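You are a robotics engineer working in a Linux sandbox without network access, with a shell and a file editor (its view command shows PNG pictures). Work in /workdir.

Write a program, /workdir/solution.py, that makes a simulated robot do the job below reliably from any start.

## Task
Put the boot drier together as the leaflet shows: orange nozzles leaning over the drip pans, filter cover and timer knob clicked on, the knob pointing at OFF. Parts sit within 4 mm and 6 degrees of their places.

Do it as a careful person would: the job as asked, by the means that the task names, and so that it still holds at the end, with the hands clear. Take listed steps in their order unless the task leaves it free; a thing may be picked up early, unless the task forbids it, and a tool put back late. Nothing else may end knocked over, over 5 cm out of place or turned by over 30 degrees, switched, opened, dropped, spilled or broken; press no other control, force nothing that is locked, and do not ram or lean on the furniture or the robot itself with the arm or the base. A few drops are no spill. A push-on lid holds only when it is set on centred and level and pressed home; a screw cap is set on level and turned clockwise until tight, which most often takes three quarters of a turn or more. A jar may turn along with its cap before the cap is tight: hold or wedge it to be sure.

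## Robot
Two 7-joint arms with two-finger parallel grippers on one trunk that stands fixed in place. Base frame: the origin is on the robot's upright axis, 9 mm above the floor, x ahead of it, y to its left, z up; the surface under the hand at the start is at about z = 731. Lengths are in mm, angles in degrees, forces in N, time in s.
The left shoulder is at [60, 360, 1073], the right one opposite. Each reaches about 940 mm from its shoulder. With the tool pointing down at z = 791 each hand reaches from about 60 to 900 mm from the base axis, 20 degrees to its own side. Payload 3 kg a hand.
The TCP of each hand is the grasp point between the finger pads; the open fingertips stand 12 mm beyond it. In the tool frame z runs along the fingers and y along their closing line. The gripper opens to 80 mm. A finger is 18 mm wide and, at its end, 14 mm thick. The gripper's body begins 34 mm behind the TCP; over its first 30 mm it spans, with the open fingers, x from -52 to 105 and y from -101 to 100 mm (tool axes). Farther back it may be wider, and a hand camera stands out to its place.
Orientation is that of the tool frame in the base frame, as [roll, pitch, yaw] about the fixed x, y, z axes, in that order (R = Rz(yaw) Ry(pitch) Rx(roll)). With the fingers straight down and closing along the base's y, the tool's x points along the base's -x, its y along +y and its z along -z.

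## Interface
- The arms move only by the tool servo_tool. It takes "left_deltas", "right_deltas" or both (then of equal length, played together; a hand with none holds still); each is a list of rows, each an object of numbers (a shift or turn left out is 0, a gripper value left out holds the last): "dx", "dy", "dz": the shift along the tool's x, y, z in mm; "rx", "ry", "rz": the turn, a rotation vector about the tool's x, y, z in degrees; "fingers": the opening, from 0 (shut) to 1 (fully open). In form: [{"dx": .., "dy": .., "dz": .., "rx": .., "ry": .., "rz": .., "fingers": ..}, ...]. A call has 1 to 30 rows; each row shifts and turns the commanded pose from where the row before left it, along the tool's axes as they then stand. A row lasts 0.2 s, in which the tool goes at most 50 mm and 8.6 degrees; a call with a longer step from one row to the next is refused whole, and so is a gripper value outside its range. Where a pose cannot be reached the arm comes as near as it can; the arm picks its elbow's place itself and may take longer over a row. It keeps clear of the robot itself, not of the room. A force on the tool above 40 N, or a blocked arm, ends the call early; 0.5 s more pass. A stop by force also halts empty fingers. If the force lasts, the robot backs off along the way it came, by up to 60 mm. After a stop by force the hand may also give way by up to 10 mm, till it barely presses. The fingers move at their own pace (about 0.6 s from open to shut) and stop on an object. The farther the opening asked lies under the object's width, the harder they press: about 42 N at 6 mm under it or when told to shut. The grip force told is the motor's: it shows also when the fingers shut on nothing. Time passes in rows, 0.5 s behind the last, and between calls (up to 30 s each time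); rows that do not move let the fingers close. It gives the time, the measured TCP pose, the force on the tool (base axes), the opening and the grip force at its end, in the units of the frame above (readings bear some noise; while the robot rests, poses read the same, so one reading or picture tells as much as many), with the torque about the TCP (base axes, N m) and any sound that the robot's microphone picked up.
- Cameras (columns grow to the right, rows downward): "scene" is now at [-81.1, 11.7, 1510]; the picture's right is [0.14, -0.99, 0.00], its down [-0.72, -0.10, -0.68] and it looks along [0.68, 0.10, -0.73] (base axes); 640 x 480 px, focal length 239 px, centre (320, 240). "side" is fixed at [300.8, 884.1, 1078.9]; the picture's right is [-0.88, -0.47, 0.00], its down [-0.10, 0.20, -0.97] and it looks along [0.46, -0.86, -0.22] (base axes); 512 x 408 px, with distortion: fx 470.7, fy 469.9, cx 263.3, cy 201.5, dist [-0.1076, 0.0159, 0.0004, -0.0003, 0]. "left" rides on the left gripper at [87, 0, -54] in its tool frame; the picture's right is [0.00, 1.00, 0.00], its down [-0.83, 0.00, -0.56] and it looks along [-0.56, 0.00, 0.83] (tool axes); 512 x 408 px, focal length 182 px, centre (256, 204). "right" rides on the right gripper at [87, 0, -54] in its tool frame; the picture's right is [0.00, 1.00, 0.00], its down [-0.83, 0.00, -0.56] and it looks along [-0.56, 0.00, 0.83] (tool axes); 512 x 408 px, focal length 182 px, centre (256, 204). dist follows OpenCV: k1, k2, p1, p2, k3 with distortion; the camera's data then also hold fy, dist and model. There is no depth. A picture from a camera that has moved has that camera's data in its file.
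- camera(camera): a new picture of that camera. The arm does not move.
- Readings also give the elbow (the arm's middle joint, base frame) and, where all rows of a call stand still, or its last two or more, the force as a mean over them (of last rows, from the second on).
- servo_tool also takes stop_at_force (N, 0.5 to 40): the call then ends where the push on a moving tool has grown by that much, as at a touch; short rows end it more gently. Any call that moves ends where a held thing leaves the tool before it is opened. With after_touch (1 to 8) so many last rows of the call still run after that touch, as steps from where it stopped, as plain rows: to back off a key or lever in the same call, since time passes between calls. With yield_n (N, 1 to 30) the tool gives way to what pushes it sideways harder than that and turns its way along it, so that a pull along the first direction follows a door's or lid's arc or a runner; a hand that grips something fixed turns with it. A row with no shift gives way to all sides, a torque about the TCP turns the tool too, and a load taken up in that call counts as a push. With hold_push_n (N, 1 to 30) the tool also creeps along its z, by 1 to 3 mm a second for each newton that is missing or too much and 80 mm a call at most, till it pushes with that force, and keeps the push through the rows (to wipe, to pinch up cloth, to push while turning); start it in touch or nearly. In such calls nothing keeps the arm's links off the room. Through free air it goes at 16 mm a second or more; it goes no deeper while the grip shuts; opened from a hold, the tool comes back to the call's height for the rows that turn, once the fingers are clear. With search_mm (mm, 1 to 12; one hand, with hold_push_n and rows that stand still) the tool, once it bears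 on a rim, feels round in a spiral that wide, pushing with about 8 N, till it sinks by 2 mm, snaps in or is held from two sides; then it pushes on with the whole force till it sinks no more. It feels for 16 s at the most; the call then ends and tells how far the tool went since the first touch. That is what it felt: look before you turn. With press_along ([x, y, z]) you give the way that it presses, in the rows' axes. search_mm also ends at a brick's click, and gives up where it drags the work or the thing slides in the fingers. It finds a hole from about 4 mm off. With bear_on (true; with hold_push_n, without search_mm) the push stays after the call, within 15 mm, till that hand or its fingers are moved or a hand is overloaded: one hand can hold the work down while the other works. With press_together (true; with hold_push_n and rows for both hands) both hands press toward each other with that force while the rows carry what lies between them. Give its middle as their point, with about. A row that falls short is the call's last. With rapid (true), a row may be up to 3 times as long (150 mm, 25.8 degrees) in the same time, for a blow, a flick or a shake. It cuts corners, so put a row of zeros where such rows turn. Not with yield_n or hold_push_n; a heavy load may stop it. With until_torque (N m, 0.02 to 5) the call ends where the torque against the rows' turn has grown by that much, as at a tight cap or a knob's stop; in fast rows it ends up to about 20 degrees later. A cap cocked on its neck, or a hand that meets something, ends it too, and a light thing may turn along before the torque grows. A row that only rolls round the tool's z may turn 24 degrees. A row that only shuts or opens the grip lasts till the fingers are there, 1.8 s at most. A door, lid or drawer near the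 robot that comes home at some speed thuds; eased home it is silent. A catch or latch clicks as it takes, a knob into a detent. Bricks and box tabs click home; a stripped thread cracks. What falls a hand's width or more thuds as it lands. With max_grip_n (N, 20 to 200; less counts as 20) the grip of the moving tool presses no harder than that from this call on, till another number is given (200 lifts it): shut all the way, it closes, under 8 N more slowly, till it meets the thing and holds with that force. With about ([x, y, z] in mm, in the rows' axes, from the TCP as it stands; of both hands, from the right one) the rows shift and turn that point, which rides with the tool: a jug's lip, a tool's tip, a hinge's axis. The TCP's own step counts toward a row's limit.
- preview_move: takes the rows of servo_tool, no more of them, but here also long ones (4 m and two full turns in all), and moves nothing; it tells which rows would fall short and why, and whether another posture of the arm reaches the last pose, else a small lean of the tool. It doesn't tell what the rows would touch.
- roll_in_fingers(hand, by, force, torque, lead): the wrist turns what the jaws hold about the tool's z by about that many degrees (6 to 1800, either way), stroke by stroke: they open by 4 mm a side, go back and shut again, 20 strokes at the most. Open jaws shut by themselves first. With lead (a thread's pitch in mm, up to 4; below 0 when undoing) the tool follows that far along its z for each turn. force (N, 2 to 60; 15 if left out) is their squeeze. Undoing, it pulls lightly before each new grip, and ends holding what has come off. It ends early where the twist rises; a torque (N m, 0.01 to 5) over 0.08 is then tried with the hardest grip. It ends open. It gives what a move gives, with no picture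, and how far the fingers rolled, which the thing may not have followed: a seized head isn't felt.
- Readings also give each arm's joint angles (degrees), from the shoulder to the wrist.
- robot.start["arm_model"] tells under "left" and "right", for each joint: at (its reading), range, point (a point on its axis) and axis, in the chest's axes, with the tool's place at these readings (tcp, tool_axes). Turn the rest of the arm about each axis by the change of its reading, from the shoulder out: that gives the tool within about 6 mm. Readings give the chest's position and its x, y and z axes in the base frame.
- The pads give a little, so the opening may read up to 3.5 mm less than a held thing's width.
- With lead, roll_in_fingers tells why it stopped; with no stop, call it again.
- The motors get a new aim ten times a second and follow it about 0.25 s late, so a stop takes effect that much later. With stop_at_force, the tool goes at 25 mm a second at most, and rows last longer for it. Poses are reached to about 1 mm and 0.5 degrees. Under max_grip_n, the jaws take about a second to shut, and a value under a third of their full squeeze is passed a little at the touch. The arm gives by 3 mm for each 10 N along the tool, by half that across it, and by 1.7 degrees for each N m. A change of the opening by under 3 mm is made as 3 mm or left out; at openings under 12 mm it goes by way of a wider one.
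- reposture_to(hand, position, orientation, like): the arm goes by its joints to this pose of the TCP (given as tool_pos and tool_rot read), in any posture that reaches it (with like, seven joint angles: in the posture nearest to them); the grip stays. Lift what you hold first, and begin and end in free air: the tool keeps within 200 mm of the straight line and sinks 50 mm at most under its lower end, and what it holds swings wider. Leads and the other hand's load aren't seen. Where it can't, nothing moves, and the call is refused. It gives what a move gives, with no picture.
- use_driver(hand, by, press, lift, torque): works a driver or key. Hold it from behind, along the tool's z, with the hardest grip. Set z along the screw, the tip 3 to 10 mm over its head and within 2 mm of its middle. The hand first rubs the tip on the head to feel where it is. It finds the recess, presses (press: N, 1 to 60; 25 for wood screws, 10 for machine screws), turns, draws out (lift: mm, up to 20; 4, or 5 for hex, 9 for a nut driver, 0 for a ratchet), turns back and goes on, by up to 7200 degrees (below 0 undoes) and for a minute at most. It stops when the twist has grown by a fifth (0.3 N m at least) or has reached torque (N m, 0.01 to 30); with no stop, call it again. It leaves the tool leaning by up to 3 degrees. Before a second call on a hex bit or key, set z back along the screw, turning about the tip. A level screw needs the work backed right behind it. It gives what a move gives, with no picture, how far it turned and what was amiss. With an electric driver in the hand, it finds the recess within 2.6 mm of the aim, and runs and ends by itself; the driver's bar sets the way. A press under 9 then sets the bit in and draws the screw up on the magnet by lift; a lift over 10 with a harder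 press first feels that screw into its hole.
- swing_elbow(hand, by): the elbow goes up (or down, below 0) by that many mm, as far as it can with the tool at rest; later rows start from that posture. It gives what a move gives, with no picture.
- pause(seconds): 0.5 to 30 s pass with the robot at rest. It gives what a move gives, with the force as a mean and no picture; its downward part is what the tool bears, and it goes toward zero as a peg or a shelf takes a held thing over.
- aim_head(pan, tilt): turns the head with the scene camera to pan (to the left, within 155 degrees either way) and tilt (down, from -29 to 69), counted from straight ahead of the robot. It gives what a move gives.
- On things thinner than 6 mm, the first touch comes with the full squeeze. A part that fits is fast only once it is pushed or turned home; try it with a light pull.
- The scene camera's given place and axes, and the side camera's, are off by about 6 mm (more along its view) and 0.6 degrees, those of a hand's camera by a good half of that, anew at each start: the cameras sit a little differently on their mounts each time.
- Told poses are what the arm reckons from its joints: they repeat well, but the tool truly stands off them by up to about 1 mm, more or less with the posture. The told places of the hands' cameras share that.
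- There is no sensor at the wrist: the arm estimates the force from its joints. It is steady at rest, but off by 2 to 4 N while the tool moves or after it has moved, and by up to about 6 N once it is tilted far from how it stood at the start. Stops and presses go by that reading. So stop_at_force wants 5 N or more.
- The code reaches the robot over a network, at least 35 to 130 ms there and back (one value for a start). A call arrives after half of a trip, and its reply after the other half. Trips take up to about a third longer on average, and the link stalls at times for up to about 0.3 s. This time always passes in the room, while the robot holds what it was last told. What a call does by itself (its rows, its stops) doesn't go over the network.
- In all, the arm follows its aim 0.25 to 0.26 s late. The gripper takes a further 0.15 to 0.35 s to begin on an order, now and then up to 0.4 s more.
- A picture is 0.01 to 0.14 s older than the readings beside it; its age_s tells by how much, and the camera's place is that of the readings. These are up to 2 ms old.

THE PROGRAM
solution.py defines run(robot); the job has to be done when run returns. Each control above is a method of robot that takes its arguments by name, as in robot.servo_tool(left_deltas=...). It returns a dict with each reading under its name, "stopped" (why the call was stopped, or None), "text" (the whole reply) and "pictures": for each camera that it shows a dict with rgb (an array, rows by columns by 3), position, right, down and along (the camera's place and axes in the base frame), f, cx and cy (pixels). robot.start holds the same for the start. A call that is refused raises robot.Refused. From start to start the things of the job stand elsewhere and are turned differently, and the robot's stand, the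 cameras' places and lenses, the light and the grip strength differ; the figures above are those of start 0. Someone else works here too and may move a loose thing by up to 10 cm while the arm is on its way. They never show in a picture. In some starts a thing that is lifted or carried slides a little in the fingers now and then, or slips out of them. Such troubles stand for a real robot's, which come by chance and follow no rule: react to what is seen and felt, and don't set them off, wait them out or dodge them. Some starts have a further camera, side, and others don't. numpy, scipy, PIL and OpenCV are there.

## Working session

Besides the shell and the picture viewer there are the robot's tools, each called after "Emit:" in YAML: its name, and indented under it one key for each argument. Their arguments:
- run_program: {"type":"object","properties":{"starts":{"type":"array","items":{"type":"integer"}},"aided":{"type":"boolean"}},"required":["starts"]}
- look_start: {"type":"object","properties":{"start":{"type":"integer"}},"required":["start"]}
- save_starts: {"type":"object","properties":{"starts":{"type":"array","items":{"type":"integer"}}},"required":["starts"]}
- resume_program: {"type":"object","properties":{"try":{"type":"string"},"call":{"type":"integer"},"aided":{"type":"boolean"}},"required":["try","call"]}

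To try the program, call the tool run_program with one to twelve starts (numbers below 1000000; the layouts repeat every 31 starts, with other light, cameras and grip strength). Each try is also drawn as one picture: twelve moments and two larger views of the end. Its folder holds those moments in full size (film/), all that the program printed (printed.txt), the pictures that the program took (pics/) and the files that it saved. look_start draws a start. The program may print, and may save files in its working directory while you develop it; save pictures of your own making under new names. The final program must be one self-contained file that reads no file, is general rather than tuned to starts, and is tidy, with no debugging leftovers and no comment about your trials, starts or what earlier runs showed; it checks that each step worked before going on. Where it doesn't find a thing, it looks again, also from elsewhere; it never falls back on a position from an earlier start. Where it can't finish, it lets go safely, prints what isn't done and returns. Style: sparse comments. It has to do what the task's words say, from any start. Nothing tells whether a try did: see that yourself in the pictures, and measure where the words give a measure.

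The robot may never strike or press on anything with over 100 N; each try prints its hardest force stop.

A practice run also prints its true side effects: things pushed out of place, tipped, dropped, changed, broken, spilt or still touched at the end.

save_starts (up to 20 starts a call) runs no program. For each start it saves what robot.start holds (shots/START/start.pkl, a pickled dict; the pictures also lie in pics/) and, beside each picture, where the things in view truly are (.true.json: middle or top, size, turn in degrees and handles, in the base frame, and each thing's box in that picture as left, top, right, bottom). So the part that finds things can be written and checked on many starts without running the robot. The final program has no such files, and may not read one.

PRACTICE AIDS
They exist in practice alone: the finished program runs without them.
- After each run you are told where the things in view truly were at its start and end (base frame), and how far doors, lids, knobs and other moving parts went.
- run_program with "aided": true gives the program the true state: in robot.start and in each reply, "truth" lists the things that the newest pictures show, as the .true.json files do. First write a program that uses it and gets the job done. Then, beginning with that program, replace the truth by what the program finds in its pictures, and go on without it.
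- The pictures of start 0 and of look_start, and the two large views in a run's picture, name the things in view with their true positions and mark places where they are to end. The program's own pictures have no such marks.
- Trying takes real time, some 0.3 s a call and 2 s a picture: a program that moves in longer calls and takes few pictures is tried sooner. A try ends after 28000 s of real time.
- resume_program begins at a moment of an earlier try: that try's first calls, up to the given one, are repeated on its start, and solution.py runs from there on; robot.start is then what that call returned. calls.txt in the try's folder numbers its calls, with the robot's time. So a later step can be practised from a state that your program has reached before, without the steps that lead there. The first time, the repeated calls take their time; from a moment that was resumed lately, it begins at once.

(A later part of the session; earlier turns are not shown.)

Emit:
run_program:
  starts: [327,328,329,330,331,332,333,334,335,336,337,338]
  aided: true

```text
start 327: the program ran to its end; ended at 2242 s after 1023 calls; force stops 0; side effects: none; picture: runs/032_start327/film.png
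truly, at the start (base frame, mm): drier unit middle [689.0, 422.0, 773.0], turned -79.0 degrees; boot duct middle [870.0, 591.0, 786.0], turned 176.0 degrees; boot nozzle middle [590.0, 682.0, 783.0], turned 180.0 degrees; glove duct middle [522.0, 276.0, 766.0], turned 141.0 degrees; glove paddle middle [390.0, 416.0, 784.0], turned 143.0 degrees; drip pan middle [394.0, 583.0, 747.0], turned -156.0 degrees; boot duct middle [898.0, 150.0, 786.0], turned -100.0 degrees; boot nozzle middle [787.0, 217.0, 783.0], turned -8.0 degrees; glove duct middle [707.0, 190.0, 766.0], turned 109.0 degrees; glove paddle middle [850.0, 352.0, 784.0], turned 159.0 degrees; drip pan middle [614.0, 186.0, 747.0], turned 92.0 degrees; air filter middle [508.0, 580.0, 749.0], turned 65.0 degrees; cedar block middle [662.0, 39.0, 751.0], turned 145.0 degrees; filter cover middle [538.0, 447.0, 752.0], turned 168.0 degrees; timer knob middle [458.0, 172.0, 748.0], turned -2.0 degrees
truly, at the end (base frame, mm): drier unit middle [689.0, 422.0, 773.0], turned -79.0 degrees; boot duct middle [715.0, 539.0, 838.0], turned 100.0 degrees; boot nozzle middle [702.0, 536.0, 913.0], turned -80.0 degrees; glove duct middle [749.0, 394.0, 818.0], turned 101.0 degrees; glove paddle middle [750.0, 394.0, 876.0], turned -79.0 degrees; drip pan middle [632.0, 519.0, 800.0], turned 100.0 degrees; boot duct middle [756.0, 322.0, 838.0], turned 101.0 degrees; boot nozzle middle [743.0, 320.0, 913.0], turned -79.0 degrees; glove duct middle [735.0, 469.0, 818.0], turned 101.0 degrees; glove paddle middle [735.0, 469.0, 876.0], turned -80.0 degrees; drip pan middle [671.0, 312.0, 800.0], turned -80.0 degrees; air filter middle [642.0, 444.0, 804.0], turned 101.0 degrees; cedar block middle [697.0,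 424.0, 804.0], turned 23.0 degrees; filter cover middle [642.0, 444.0, 805.0], turned 101.0 degrees; timer knob middle [651.0, 374.0, 801.0], turned -79.0 degrees; pot stand middle [804.0, -666.0, 773.0], turned -79.0 degrees
34 the air filter isn't where it was
184 the drip pan left the fingers
272 the glove paddle left the fingers
931 the boot duct left the fingers

start 328: the program ran to its end; ended at 582 s after 264 calls; force stops 0; side effects: bd cover on the floor; picture: runs/032_start328/film.png
truly, at the start (base frame, mm): drier unit middle [818.0, -42.0, 768.0], turned -177.0 degrees; boot duct middle [579.0, 103.0, 780.0], turned 110.0 degrees; boot nozzle middle [749.0, 148.0, 777.0], turned -96.0 degrees; glove duct middle [662.0, 257.0, 760.0], turned 9.0 degrees; glove paddle middle [667.0, 329.0, 778.0], turned -29.0 degrees; drip pan middle [469.0, 113.0, 741.0], turned 46.0 degrees; boot duct middle [423.0, -299.0, 780.0], turned -75.0 degrees; boot nozzle middle [694.0, -388.0, 777.0], turned 128.0 degrees; glove duct middle [491.0, -161.0, 760.0], turned 173.0 degrees; glove paddle middle [484.0, -358.0, 778.0], turned 107.0 degrees; drip pan middle [596.0, -243.0, 741.0], turned -145.0 degrees; air filter middle [487.0, -91.0, 743.0], turned -139.0 degrees; cedar block middle [768.0, -207.0, 745.0], turned -40.0 degrees; filter cover middle [576.0, -116.0, 746.0], turned -13.0 degrees; timer knob middle [618.0, -388.0, 742.0], turned -91.0 degrees
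truly, at the end (base frame, mm): drier unit middle [701.0, -41.0, 768.0], turned 177.0 degrees; boot duct middle [579.0, 103.0, 780.0], turned 110.0 degrees; boot nozzle middle [749.0, 148.0, 777.0], turned -96.0 degrees; glove duct middle [662.0, 257.0, 760.0], turned 9.0 degrees; glove paddle middle [667.0, 329.0, 778.0], turned -29.0 degrees; drip pan middle [469.0, 113.0, 741.0], turned 46.0 degrees; boot duct middle [423.0, -299.0, 780.0], turned -75.0 degrees; boot nozzle middle [694.0, -388.0, 777.0], turned 128.0 degrees; glove duct middle [491.0, -161.0, 760.0], turned 173.0 degrees; glove paddle middle [484.0, -358.0, 778.0], turned 107.0 degrees; drip pan middle [596.0, -243.0, 741.0], turned -145.0 degrees; air filter middle [734.0, -1.0, 797.0], turned -4.0 degrees; cedar block middle [768.0, -207.0, 745.0], turned -40.0 degrees; filter cover middle [585.0, 674.0, 6.0], turned 49.0 degrees; timer knob middle [618.0, -388.0, 742.0], turned -91.0 degrees; splash guard middle [549.0, -984.0, 743.0], turned -93.0 degrees
53 the filter cover doesn't sit as it should
262 Gave up: can't find the filter cover. Not in place:

start 329: the program ran to its end; ended at 862 s after 459 calls; force stops 0; side effects: none; picture: runs/032_start329/film.png
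truly, at the start (base frame, mm): drier unit middle [718.0, 128.0, 771.0], turned -93.0 degrees; boot duct middle [767.0, 325.0, 783.0], turned -57.0 degrees; boot nozzle middle [786.0, 409.0, 780.0], turned -4.0 degrees; glove duct middle [877.0, 311.0, 763.0], turned 45.0 degrees; glove paddle middle [505.0, 244.0, 781.0], turned 165.0 degrees; drip pan middle [460.0, 358.0, 744.0], turned -32.0 degrees; boot duct middle [658.0, -148.0, 783.0], turned -103.0 degrees; boot nozzle middle [748.0, -155.0, 780.0], turned 94.0 degrees; glove duct middle [873.0, 72.0, 763.0], turned 52.0 degrees; glove paddle middle [662.0, -272.0, 781.0], turned 70.0 degrees; drip pan middle [557.0, -31.0, 744.0], turned 125.0 degrees; air filter middle [567.0, 171.0, 746.0], turned -50.0 degrees; cedar block middle [426.0, -192.0, 748.0], turned -128.0 degrees; filter cover middle [562.0, 58.0, 749.0], turned -96.0 degrees; timer knob middle [530.0, -115.0, 745.0], turned -84.0 degrees; leaflet middle [981.0, -195.0, 868.0], turned -101.0 degrees
truly, at the end (base frame, mm): drier unit middle [718.0, 128.0, 771.0], turned -93.0 degrees; boot duct middle [773.0, 235.0, 836.0], turned -93.0 degrees; boot nozzle middle [760.0, 235.0, 910.0], turned -93.0 degrees; glove duct middle [775.0, 163.0, 816.0], turned 87.0 degrees; glove paddle middle [775.0, 163.0, 873.0], turned 87.0 degrees; drip pan middle [687.0, 236.0, 797.0], turned -94.0 degrees; boot duct middle [760.0, 16.0, 836.0], turned -94.0 degrees; boot nozzle middle [747.0, 16.0, 910.0], turned -94.0 degrees; glove duct middle [770.0, 88.0, 816.0], turned 87.0 degrees; glove paddle middle [770.0, 88.0, 873.0], turned -93.0 degrees; drip pan middle [675.0, 26.0, 797.0], turned 86.0 degrees; air filter middle [679.0, 161.0, 801.0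], turned -93.0 degrees; cedar block middle [726.0, 128.0, 801.0], turned 159.0 degrees; filter cover middle [678.0, 161.0, 802.0], turned -94.0 degrees; timer knob middle [670.0, 91.0, 798.0], turned -93.0 degrees; splash guard middle [570.0, -835.0, 746.0], turned -94.0 degrees
110 things have changed round the timer knob
150 the cedar block isn't where it was

start 330: the program ran to its end; ended at 707 s after 399 calls; force stops 0; side effects: none; picture: runs/032_start330/film.png
truly, at the start (base frame, mm): drier unit middle [668.0, 86.0, 767.0], turned -83.0 degrees; boot duct middle [841.0, 382.0, 779.0], turned 106.0 degrees; boot nozzle middle [630.0, 493.0, 777.0], turned 179.0 degrees; glove duct middle [471.0, 256.0, 759.0], turned -51.0 degrees; glove paddle middle [623.0, 372.0, 778.0], turned 39.0 degrees; drip pan middle [544.0, 301.0, 741.0], turned 93.0 degrees; boot duct middle [843.0, 178.0, 779.0], turned 153.0 degrees; boot nozzle middle [630.0, -141.0, 777.0], turned -74.0 degrees; glove duct middle [515.0, 27.0, 759.0], turned 102.0 degrees; glove paddle middle [689.0, -328.0, 778.0], turned -29.0 degrees; drip pan middle [492.0, -56.0, 741.0], turned -13.0 degrees; air filter middle [627.0, 292.0, 743.0], turned -64.0 degrees; cedar block middle [767.0, -109.0, 745.0], turned -77.0 degrees; filter cover middle [445.0, 156.0, 746.0], turned 20.0 degrees; timer knob middle [538.0, -206.0, 742.0], turned -110.0 degrees
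truly, at the end (base frame, mm): drier unit middle [667.0, 86.0, 767.0], turned -83.0 degrees; boot duct middle [728.0, -17.0, 832.0], turned 97.0 degrees; boot nozzle middle [689.0, 200.0, 907.0], turned -84.0 degrees; glove duct middle [726.0, 55.0, 812.0], turned -82.0 degrees; glove paddle middle [716.0, 131.0, 870.0], turned 96.0 degrees; drip pan middle [617.0, 186.0, 794.0], turned 97.0 degrees; boot duct middle [702.0, 201.0, 832.0], turned 97.0 degrees; boot nozzle middle [714.0, -19.0, 907.0], turned -83.0 degrees; glove duct middle [716.0, 131.0, 812.0], turned -84.0 degrees; glove paddle middle [726.0, 55.0, 870.0], turned -82.0 degrees; drip pan middle [642.0, -23.0, 794.0], turned 97.0 degrees; air filter middle [622.0, 111.0, 798.0], turned -83.0 degrees; cedar block middle [675.0, 88.0, 798.0], turned 144.0 degrees; filter cover middle [622.0, 111.0, 799.0], turned 97.0 degrees; timer knob middle [626.0, 41.0, 795.0], turned -82.0 degrees; splash guard middle [669.0, -818.0, 743.0], turned -86.0 degrees
59 no proper hold on the filter cover

start 331: the program ran to its end; ended at 817 s after 466 calls; force stops 0; side effects: none; picture: runs/032_start331/film.png
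truly, at the start (base frame, mm): drier unit middle [721.0, 23.0, 771.0], turned -96.0 degrees; boot duct middle [627.0, 360.0, 783.0], turned -117.0 degrees; boot nozzle middle [826.0, 255.0, 780.0], turned -112.0 degrees; glove duct middle [556.0, 316.0, 763.0], turned -127.0 degrees; glove paddle middle [905.0, 179.0, 781.0], turned 76.0 degrees; drip pan middle [707.0, 317.0, 744.0], turned 43.0 degrees; boot duct middle [852.0, -310.0, 783.0], turned -124.0 degrees; boot nozzle middle [742.0, -258.0, 780.0], turned -161.0 degrees; glove duct middle [839.0, -111.0, 763.0], turned -7.0 degrees; glove paddle middle [670.0, -305.0, 781.0], turned -99.0 degrees; drip pan middle [660.0, -196.0, 744.0], turned -20.0 degrees; air filter middle [572.0, 155.0, 746.0], turned -107.0 degrees; cedar block middle [450.0, -213.0, 748.0], turned 47.0 degrees; filter cover middle [547.0, -12.0, 749.0], turned 144.0 degrees; timer knob middle [556.0, -106.0, 745.0], turned 31.0 degrees
truly, at the end (base frame, mm): drier unit middle [721.0, 23.0, 771.0], turned -96.0 degrees; boot duct middle [780.0, 127.0, 836.0], turned 84.0 degrees; boot nozzle middle [767.0, 129.0, 910.0], turned -96.0 degrees; glove duct middle [779.0, 55.0, 816.0], turned -95.0 degrees; glove paddle middle [778.0, 55.0, 873.0], turned 85.0 degrees; drip pan middle [673.0, -78.0, 797.0], turned 84.0 degrees; boot duct middle [757.0, -91.0, 836.0], turned -96.0 degrees; boot nozzle middle [743.0, -89.0, 910.0], turned -96.0 degrees; glove duct middle [771.0, -21.0, 816.0], turned 84.0 degrees; glove paddle middle [771.0, -21.0, 873.0], turned -96.0 degrees; drip pan middle [694.0, 132.0, 797.0], turned 84.0 degrees; air filter middle [682.0, 58.0, 800.0], turned -96.0 degrees; cedar block middle [729.0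, 23.0, 801.0], turned -43.0 degrees; filter cover middle [682.0, 57.0, 802.0], turned 84.0 degrees; timer knob middle [671.0, -12.0, 798.0], turned -96.0 degrees; splash guard middle [526.0, -864.0, 746.0], turned -99.0 degrees

start 332: the program ran to its end; ended at 713 s after 397 calls; force stops 0; side effects: none; picture: runs/032_start332/film.png
truly, at the start (base frame, mm): drier unit middle [694.0, 85.0, 783.0], turned -89.0 degrees; boot duct middle [628.0, 316.0, 795.0], turned -76.0 degrees; boot nozzle middle [827.0, 336.0, 793.0], turned -128.0 degrees; glove duct middle [838.0, 120.0, 775.0], turned 129.0 degrees; glove paddle middle [690.0, 415.0, 794.0], turned 26.0 degrees; drip pan middle [526.0, 272.0, 757.0], turned -135.0 degrees; boot duct middle [617.0, -135.0, 795.0], turned -74.0 degrees; boot nozzle middle [726.0, -306.0, 793.0], turned 16.0 degrees; glove duct middle [434.0, -79.0, 775.0], turned -118.0 degrees; glove paddle middle [526.0, -163.0, 794.0], turned -115.0 degrees; drip pan middle [807.0, -142.0, 757.0], turned -23.0 degrees; air filter middle [473.0, 176.0, 759.0], turned 87.0 degrees; cedar block middle [396.0, -191.0, 761.0], turned -115.0 degrees; filter cover middle [507.0, 32.0, 762.0], turned -128.0 degrees; timer knob middle [565.0, -259.0, 758.0], turned -2.0 degrees
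truly, at the end (base frame, mm): drier unit middle [694.0, 85.0, 783.0], turned -89.0 degrees; boot duct middle [740.0, 196.0, 848.0], turned 91.0 degrees; boot nozzle middle [727.0, 196.0, 923.0], turned -89.0 degrees; glove duct middle [748.0, 48.0, 828.0], turned 91.0 degrees; glove paddle middle [748.0, 124.0, 886.0], turned -90.0 degrees; drip pan middle [654.0, 190.0, 810.0], turned -89.0 degrees; boot duct middle [744.0, -24.0, 848.0], turned -89.0 degrees; boot nozzle middle [731.0, -24.0, 923.0], turned -89.0 degrees; glove duct middle [747.0, 124.0, 828.0], turned -90.0 degrees; glove paddle middle [748.0, 48.0, 886.0], turned -89.0 degrees; drip pan middle [657.0, -21.0, 810.0], turned 91.0 degrees; air filter middle [652.0, 114.0, 814.0], turned -89.0 degrees; cedar block middle [702.0, 85.0, 814.0], turned -170.0 degrees; filter cover middle [651.0, 115.0, 815.0], turned -89.0 degrees; timer knob middle [648.0, 45.0, 811.0], turned -89.0 degrees; splash guard middle [547.0, -861.0, 759.0], turned -95.0 degrees
34 the air filter isn't where it was

start 333: the program ran to its end; ended at 1058 s after 545 calls; force stops 0; side effects: none; picture: runs/032_start333/film.png
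truly, at the start (base frame, mm): drier unit middle [762.0, -34.0, 773.0], turned -77.0 degrees; boot duct middle [864.0, 167.0, 785.0], turned 27.0 degrees; boot nozzle middle [837.0, 271.0, 783.0], turned -73.0 degrees; glove duct middle [746.0, 374.0, 765.0], turned -49.0 degrees; glove paddle middle [748.0, 208.0, 784.0], turned 96.0 degrees; drip pan middle [551.0, 171.0, 747.0], turned 122.0 degrees; boot duct middle [828.0, -394.0, 785.0], turned 15.0 degrees; boot nozzle middle [764.0, -248.0, 783.0], turned -14.0 degrees; glove duct middle [553.0, -230.0, 765.0], turned -45.0 degrees; glove paddle middle [585.0, -365.0, 784.0], turned -70.0 degrees; drip pan middle [648.0, -262.0, 747.0], turned -180.0 degrees; air filter middle [571.0, 4.0, 749.0], turned -89.0 degrees; cedar block middle [645.0, -144.0, 751.0], turned 101.0 degrees; filter cover middle [531.0, -124.0, 752.0], turned 146.0 degrees; timer knob middle [692.0, -381.0, 748.0], turned -17.0 degrees
truly, at the end (base frame, mm): drier unit middle [762.0, -34.0, 773.0], turned -77.0 degrees; boot duct middle [784.0, 84.0, 838.0], turned -77.0 degrees; boot nozzle middle [771.0, 81.0, 913.0], turned -77.0 degrees; glove duct middle [807.0, 15.0, 818.0], turned 103.0 degrees; glove paddle middle [807.0, 14.0, 876.0], turned -78.0 degrees; drip pan middle [702.0, 59.0, 800.0], turned 103.0 degrees; boot duct middle [834.0, -131.0, 838.0], turned -77.0 degrees; boot nozzle middle [820.0, -134.0, 913.0], turned -77.0 degrees; glove duct middle [824.0, -59.0, 818.0], turned 103.0 degrees; glove paddle middle [823.0, -58.0, 876.0], turned 103.0 degrees; drip pan middle [750.0, -145.0, 800.0], turned -77.0 degrees; air filter middle [715.0, -14.0, 802.0], turned -77.0 degrees; cedar block middle [770.0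, -33.0, 804.0], turned 81.0 degrees; filter cover middle [715.0, -14.0, 805.0], turned 103.0 degrees; timer knob middle [727.0, -84.0, 801.0], turned -77.0 degrees
192 the glove duct left the fingers
288 the glove paddle left the fingers
308 no proper hold on the glove paddle
333 the glove paddle left the fingers

start 334: the program ran to its end; ended at 722 s after 403 calls; force stops 0; side effects: none; picture: runs/032_start334/film.png
truly, at the start (base frame, mm): drier unit middle [725.0, 34.0, 769.0], turned -82.0 degrees; boot duct middle [722.0, 303.0, 781.0], turned -121.0 degrees; boot nozzle middle [613.0, 344.0, 778.0], turned -22.0 degrees; glove duct middle [822.0, 404.0, 761.0], turned 102.0 degrees; glove paddle middle [792.0, 240.0, 779.0], turned -63.0 degrees; drip pan middle [485.0, 216.0, 742.0], turned -173.0 degrees; boot duct middle [727.0, -157.0, 781.0], turned 127.0 degrees; boot nozzle middle [837.0, -299.0, 778.0], turned -98.0 degrees; glove duct middle [641.0, -158.0, 761.0], turned 33.0 degrees; glove paddle middle [860.0, -40.0, 779.0], turned -165.0 degrees; drip pan middle [527.0, -76.0, 742.0], turned 27.0 degrees; air filter middle [570.0, 200.0, 744.0], turned 155.0 degrees; cedar block middle [717.0, -258.0, 746.0], turned -5.0 degrees; filter cover middle [565.0, 31.0, 747.0], turned 143.0 degrees; timer knob middle [528.0, -179.0, 743.0], turned 44.0 degrees
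truly, at the end (base frame, mm): drier unit middle [725.0, 34.0, 769.0], turned -82.0 degrees; boot duct middle [756.0, 150.0, 834.0], turned -82.0 degrees; boot nozzle middle [743.0, 147.0, 908.0], turned -82.0 degrees; glove duct middle [773.0, 79.0, 814.0], turned 99.0 degrees; glove paddle middle [773.0, 79.0, 871.0], turned -81.0 degrees; drip pan middle [672.0, 133.0, 795.0], turned 98.0 degrees; boot duct middle [789.0, -68.0, 834.0], turned 98.0 degrees; boot nozzle middle [776.0, -70.0, 908.0], turned -82.0 degrees; glove duct middle [784.0, 4.0, 814.0], turned -81.0 degrees; glove paddle middle [785.0, 4.0, 871.0], turned -81.0 degrees; drip pan middle [704.0, -76.0, 795.0], turned -82.0 degrees; air filter middle [679.0, 57.0, 798.0], turned 99.0 degrees; cedar block middle [733.0, 36.0, 799.0], turned 67.0 degrees; filter cover middle [679.0, 58.0, 800.0], turned -82.0 degrees; timer knob middle [685.0, -12.0, 796.0], turned -82.0 degrees
88 things have changed round the timer knob
168 the drip pan isn't where it was

start 335: the program ran to its end; ended at 827 s after 436 calls; force stops 0; side effects: none; picture: runs/032_start335/film.png
truly, at the start (base frame, mm): drier unit middle [703.0, 43.0, 773.0], turned -85.0 degrees; boot duct middle [442.0, 112.0, 785.0], turned -167.0 degrees; boot nozzle middle [806.0, 344.0, 783.0], turned -3.0 degrees; glove duct middle [735.0, 232.0, 765.0], turned -14.0 degrees; glove paddle middle [523.0, 286.0, 784.0], turned -49.0 degrees; drip pan middle [604.0, 233.0, 747.0], turned -83.0 degrees; boot duct middle [447.0, -41.0, 785.0], turned -6.0 degrees; boot nozzle middle [650.0, -325.0, 783.0], turned -97.0 degrees; glove duct middle [556.0, -288.0, 765.0], turned -50.0 degrees; glove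 paddle middle [681.0, -227.0, 784.0], turned -115.0 degrees; drip pan middle [545.0, -174.0, 747.0], turned -105.0 degrees; air filter middle [561.0, 105.0, 749.0], turned -92.0 degrees; cedar block middle [405.0, -199.0, 751.0], turned 177.0 degrees; filter cover middle [532.0, -38.0, 752.0], turned 158.0 degrees; timer knob middle [657.0, -158.0, 748.0], turned 94.0 degrees
truly, at the end (base frame, mm): drier unit middle [703.0, 43.0, 773.0], turned -85.0 degrees; boot duct middle [742.0, 156.0, 838.0], turned -86.0 degrees; boot nozzle middle [728.0, 155.0, 913.0], turned -86.0 degrees; glove duct middle [754.0, 85.0, 818.0], turned 95.0 degrees; glove paddle middle [755.0, 86.0, 876.0], turned -85.0 degrees; drip pan middle [656.0, 144.0, 800.0], turned -85.0 degrees; boot duct middle [761.0, -63.0, 838.0], turned -86.0 degrees; boot nozzle middle [747.0, -64.0, 913.0], turned -86.0 degrees; glove duct middle [761.0, 9.0, 818.0], turned -85.0 degrees; glove paddle middle [761.0, 9.0, 876.0], turned 95.0 degrees; drip pan middle [674.0, -66.0, 800.0], turned -85.0 degrees; air filter middle [659.0, 69.0, 803.0], turned 95.0 degrees; cedar block middle [711.0, 43.0, 804.0], turned -78.0 degrees; filter cover middle [659.0, 69.0, 805.0], turned 95.0 degrees; timer knob middle [661.0, -1.0, 801.0], turned -85.0 degrees; splash guard middle [605.0, -897.0, 749.0], turned -88.0 degrees
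34 the air filter isn't where it was
76 the filter cover isn't where it was
178 the drip pan isn't where it was

start 336: the program ran to its end; ended at 899 s after 456 calls; force stops 0; side effects: none; picture: runs/032_start336/film.png
truly, at the start (base frame, mm): drier unit middle [717.0, 116.0, 770.0], turned -97.0 degrees; boot duct middle [864.0, 96.0, 782.0], turned -4.0 degrees; boot nozzle middle [772.0, 360.0, 779.0], turned 16.0 degrees; glove duct middle [894.0, 303.0, 762.0], turned 43.0 degrees; glove paddle middle [711.0, 331.0, 780.0], turned -98.0 degrees; drip pan middle [548.0, 320.0, 743.0], turned 24.0 degrees; boot duct middle [659.0, -77.0, 782.0], turned 103.0 degrees; boot nozzle middle [701.0, -197.0, 779.0], turned -106.0 degrees; glove duct middle [572.0, 35.0, 762.0], turned 110.0 degrees; glove paddle middle [702.0, -322.0, 780.0], turned 72.0 degrees; drip pan middle [574.0, -98.0, 743.0], turned -84.0 degrees; air filter middle [536.0, 163.0, 745.0], turned -32.0 degrees; cedar block middle [449.0, 47.0, 747.0], turned 95.0 degrees; filter cover middle [565.0, 99.0, 748.0], turned 175.0 degrees; timer knob middle [561.0, -241.0, 744.0], turned 79.0 degrees; leaflet middle [975.0, -250.0, 867.0], turned -100.0 degrees
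truly, at the end (base frame, mm): drier unit middle [717.0, 116.0, 770.0], turned -97.0 degrees; boot duct middle [778.0, 219.0, 835.0], turned -98.0 degrees; boot nozzle middle [764.0, 221.0, 909.0], turned -97.0 degrees; glove duct middle [775.0, 147.0, 815.0], turned -97.0 degrees; glove paddle middle [775.0, 148.0, 872.0], turned -97.0 degrees; drip pan middle [692.0, 225.0, 796.0], turned -97.0 degrees; boot duct middle [751.0, 1.0, 835.0], turned 83.0 degrees; boot nozzle middle [738.0, 3.0, 909.0], turned -96.0 degrees; glove duct middle [766.0, 72.0, 815.0], turned -97.0 degrees; glove paddle middle [765.0, 72.0, 872.0], turned 83.0 degrees; drip pan middle [666.0, 16.0, 796.0], turned -96.0 degrees; air filter middle [678.0, 150.0, 799.0], turned -97.0 degrees; cedar block middle [724.0, 115.0, 800.0], turned 56.0 degrees; filter cover middle [679.0, 151.0, 801.0], turned -97.0 degrees; timer knob middle [666.0, 82.0, 797.0], turned -96.0 degrees; splash guard middle [565.0, -822.0, 745.0], turned -95.0 degrees
84 the filter cover doesn't go in
217 the drip pan isn't where it was

start 337: the program ran to its end; ended at 929 s after 490 calls; force stops 0; side effects: none; picture: runs/032_start337/film.png
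truly, at the start (base frame, mm): drier unit middle [705.0, 111.0, 768.0], turned -95.0 degrees; boot duct middle [495.0, 303.0, 781.0], turned -159.0 degrees; boot nozzle middle [719.0, 395.0, 778.0], turned 87.0 degrees; glove duct middle [761.0, 324.0, 761.0], turned -29.0 degrees; glove paddle middle [677.0, 476.0, 779.0], turned -1.0 degrees; drip pan middle [602.0, 391.0, 742.0], turned -173.0 degrees; boot duct middle [725.0, -95.0, 781.0], turned 124.0 degrees; boot nozzle middle [620.0, -109.0, 778.0], turned 3.0 degrees; glove duct middle [861.0, 237.0, 761.0], turned -17.0 degrees; glove paddle middle [500.0, 93.0, 779.0], turned -5.0 degrees; drip pan middle [548.0, -13.0, 742.0], turned -178.0 degrees; air filter middle [545.0, 197.0, 744.0], turned -62.0 degrees; cedar block middle [605.0, -219.0, 746.0], turned 25.0 degrees; filter cover middle [464.0, 171.0, 747.0], turned 94.0 degrees; timer knob middle [465.0, -55.0, 743.0], turned -164.0 degrees; leaflet middle [963.0, -136.0, 866.0], turned -89.0 degrees
truly, at the end (base frame, mm): drier unit middle [705.0, 111.0, 768.0], turned -95.0 degrees; boot duct middle [763.0, 216.0, 833.0], turned -95.0 degrees; boot nozzle middle [750.0, 217.0, 908.0], turned -96.0 degrees; glove duct middle [755.0, 69.0, 813.0], turned -95.0 degrees; glove paddle middle [755.0, 69.0, 871.0], turned -95.0 degrees; drip pan middle [677.0, 220.0, 795.0], turned 85.0 degrees; boot duct middle [742.0, -3.0, 833.0], turned 84.0 degrees; boot nozzle middle [729.0, -1.0, 908.0], turned -96.0 degrees; glove duct middle [762.0, 144.0, 813.0], turned -95.0 degrees; glove paddle middle [762.0, 143.0, 871.0], turned 85.0 degrees; drip pan middle [658.0, 9.0, 795.0], turned -95.0 degrees; air filter middle [666.0, 144.0, 799.0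], turned 85.0 degrees; cedar block middle [713.0, 110.0, 799.0], turned 100.0 degrees; filter cover middle [666.0, 145.0, 800.0], turned 85.0 degrees; timer knob middle [655.0, 75.0, 796.0], turned -95.0 degrees; splash guard middle [520.0, -785.0, 744.0], turned -98.0 degrees
148 the cedar block left the fingers
232 the drip pan isn't where it was

start 338: the program ran to its end; ended at 763 s after 417 calls; force stops 0; side effects: none; picture: runs/032_start338/film.png
truly, at the start (base frame, mm): drier unit middle [703.0, 117.0, 770.0], turned -84.0 degrees; boot duct middle [499.0, 449.0, 782.0], turned 151.0 degrees; boot nozzle middle [812.0, 339.0, 779.0], turned 167.0 degrees; glove duct middle [842.0, 157.0, 762.0], turned -26.0 degrees; glove paddle middle [563.0, 369.0, 780.0], turned 130.0 degrees; drip pan middle [415.0, 203.0, 743.0], turned -14.0 degrees; boot duct middle [798.0, -135.0, 782.0], turned -70.0 degrees; boot nozzle middle [770.0, -263.0, 779.0], turned -42.0 degrees; glove duct middle [789.0, -191.0, 762.0], turned 101.0 degrees; glove paddle middle [643.0, -166.0, 780.0], turned -10.0 degrees; drip pan middle [502.0, -131.0, 743.0], turned 96.0 degrees; air filter middle [466.0, 119.0, 745.0], turned 4.0 degrees; cedar block middle [862.0, 16.0, 747.0], turned 102.0 degrees; filter cover middle [486.0, -38.0, 749.0], turned 61.0 degrees; timer knob middle [525.0, -199.0, 744.0], turned 175.0 degrees
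truly, at the end (base frame, mm): drier unit middle [677.0, 111.0, 770.0], turned -83.0 degrees; boot duct middle [711.0, 226.0, 835.0], turned -83.0 degrees; boot nozzle middle [698.0, 224.0, 909.0], turned -83.0 degrees; glove duct middle [727.0, 155.0, 815.0], turned 97.0 degrees; glove paddle middle [727.0, 154.0, 872.0], turned 97.0 degrees; drip pan middle [627.0, 211.0, 796.0], turned 97.0 degrees; boot duct middle [738.0, 7.0, 835.0], turned -82.0 degrees; boot nozzle middle [724.0, 5.0, 909.0], turned -82.0 degrees; glove duct middle [736.0, 80.0, 815.0], turned 96.0 degrees; glove paddle middle [736.0, 80.0, 872.0], turned -84.0 degrees; drip pan middle [653.0, 1.0, 796.0], turned 97.0 degrees; air filter middle [632.0, 135.0, 799.0], turned 97.0 degrees; cedar block middle [685.0, 111.0, 800.0], turned -28.0 degrees; filter cover middle [632.0, 135.0, 802.0], turned 97.0 degrees; timer knob middle [637.0, 65.0, 798.0], turned -83.0 degrees; splash guard middle [780.0, -854.0, 745.0], turned -81.0 degrees
211 no proper hold on the glove duct
```

```bash
cd /workdir && export OMP_NUM_THREADS=1 && wc -l src/*.py && python3 dev/ev.py 032 2>&1 | cut -c1-260 | head -70
```

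```text
  193 src/10_geometry.py
   66 src/20_shapes.py
  275 src/30_fit.py
  170 src/35_seek.py
  137 src/40_arm.py
   97 src/45_kinds.py
  276 src/50_bench.py
  192 src/60_plan.py
  189 src/65_planner.py
  378 src/70_job.py
 1973 total
032_start327 1024 calls 2242.5 s 22 carries 8 slid? 16 ['timer knob 0.5 z0.7 y0 t0']
      34 the air filter isn't where it was
      184 the drip pan left the fingers
      272 the glove paddle left the fingers
      931 the boot duct left the fingers
032_start328 265 calls 582.2 s 3 carries 1 slid? 16 ['boot duct 186.4 z-52.3 y-67 t0', 'boot nozzle 237.4 z-129.3 y87 t0', 'glove duct 349.9 z-52.3 y12 t0']
      53 the filter cover doesn't sit as it should
      262 Gave up: can't find the filter cover. Not in place: filter cover, timer knob, cedar block, drip pan, drip pan, glove duct, glove duct, glove paddle, g
Traceback (most recent call last):
  File "solution.py", line 1966, in run
    job.work()
    ~~~~~~~~^^
  File "solution.py", line 1626, in work
    self.find_missing()
    ~~~~~~~~~~~~~~~~~^^
  File "solution.py", line 2017, in g
    r=f(*a,**k)
  File "solution.py", line 1741, in find_missing
    raise Stuck(f"can't find the {bench.lacking.name}")
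<run_path>.Stuck: can't find the filter cover


032_start329 460 calls 862.1 s 18 carries 7 slid? 16 ['timer knob 0.5 z0.7 y0 t0']
      110 things have changed round the timer knob
      150 the cedar block isn't where it was
032_start330 400 calls 707.0 s 15 carries 3 slid? 16 ['timer knob 0.4 z0.7 y1 t0']
      59 no proper hold on the filter cover
032_start331 467 calls 816.5 s 18 carries 6 slid? 16 ['timer knob 0.1 z0.7 y0 t0']
032_start332 398 calls 712.9 s 15 carries 5 slid? 16 ['timer knob 1.1 z0.7 y0 t0']
      34 the air filter isn't where it was
032_start333 546 calls 1057.5 s 21 carries 9 slid? 15 ['timer knob 1.1 z0.7 y0 t0']
      192 the glove duct left the fingers
      288 the glove paddle left the fingers
      308 no proper hold on the glove paddle
      333 the glove paddle left the fingers
032_start334 404 calls 721.9 s 16 carries 6 slid? 16 ['timer knob 0.0 z0.7 y0 t0']
      88 things have changed round the timer knob
      168 the drip pan isn't where it was
032_start335 437 calls 827.3 s 17 carries 4 slid? 16 ['air filter 0.5 z-1.3 y0 t4', 'timer knob 0.4 z0.7 y0 t0']
      34 the air filter isn't where it was
      76 the filter cover isn't where it was
      178 the drip pan isn't where it was
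032_start336 457 calls 898.5 s 16 carries 9 slid? 16 ['air filter 1.3 z-1.3 y0 t4', 'timer knob 0.5 z0.7 y1 t0']
      84 the filter cover doesn't go in
      217 the drip pan isn't where it was
032_start337 491 calls 928.6 s 19 carries 11 slid? 16 ['timer knob 0.7 z0.7 y0 t0']
      148 the cedar block left the fingers
      232 the drip pan isn't where it was
032_start338 418 calls 762.7 s 16 carries 3 slid? 16 ['timer knob 1.0 z1.7 y0 t0']
      211 no proper hold on the glove duct
```

```bash
cd /workdir && cat dev/ex.sh && cat dev/j.py && cat dev/pv.py && dev/ex.sh 032_328 25 75 230
```

```text
#!/bin/bash
r=${1%_*}; s=${1#*_}; awk -v a=$2 -v b=$3 '$1>=a && $1<=b' /workdir/runs/${r}_start$s/log.txt | cut -c1-${4:-170}; echo
import pickle,sys
L=pickle.load(open('runs/%s_start%s/log.pkl'%tuple(sys.argv[1].split('_')),'rb')); h=sys.argv[2]
for i in range(int(sys.argv[3]),int(sys.argv[4])+1):
    n,k,r=L[i]
    if n in('camera','pause'): continue
    extra=[l for l in r['text'].split('\n') if not l.startswith(('left_','right_','clock','chest','head'))]
    print(i,n[:5],len(k.get(h+'_deltas',[])),r[h+'_tool_pos'],[round(x) for x in r[h+'_tool_rot']],[round(x) for x in r[h+'_joint angles']],r[h+'_ft_force'],' '.join(e for e in extra if 'joints allow' not in e)[:150])
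from d import *
ims=[]
for a in sys.argv[1:]:
    if ':' not in a: R=Run(a); continue
    c,name=a.split(':'); v=R.post(int(c)); ims.append(crop(v,R.part(name,v),R.B.bodies))
cv2.imwrite('pics/k.png',tile(ims,min(4,len(ims))))
29    mark 0.18 -138.0 yaw -92.5 [-91.0]
29 CARRY filter cover left cost 17 w 44 56.0 at [ 576. -117.  745.] lean 0 0 [480. 380. 745.] [-0.  0. 19.]
35    see [-1.2 -0.7 -0.4] pa93 gd69 co85 fi89 kn86 ce95 no95
37    grip 43.7 34.5 [-1.6  0.8  0.9]
40    see [-0.6 -0.6 -1.3] pa96 gd79 co81 fi60 kn86 no95 ('held', [0.1, 0.1, -0.0], [-0.1, 0.0, -0.2])
45    see [0. 0. 0.] co78 ('held', [0.1, -0.0, -0.0], [-0.0, -0.0, 0.1])
48    see [0. 0. 0.] co76 ('held', [-0.3, -0.0, 0.1], [0.0, -0.0, 0.1])
53    see [-0.3 -0.4 -0.9] co11
53 PRINT the filter cover doesn't sit as it should
67    see [-0.1  0.4 -1.5] pa87 gp84 bd85 gd74
67    FOUND [] missing ['co'] 2.3s
```

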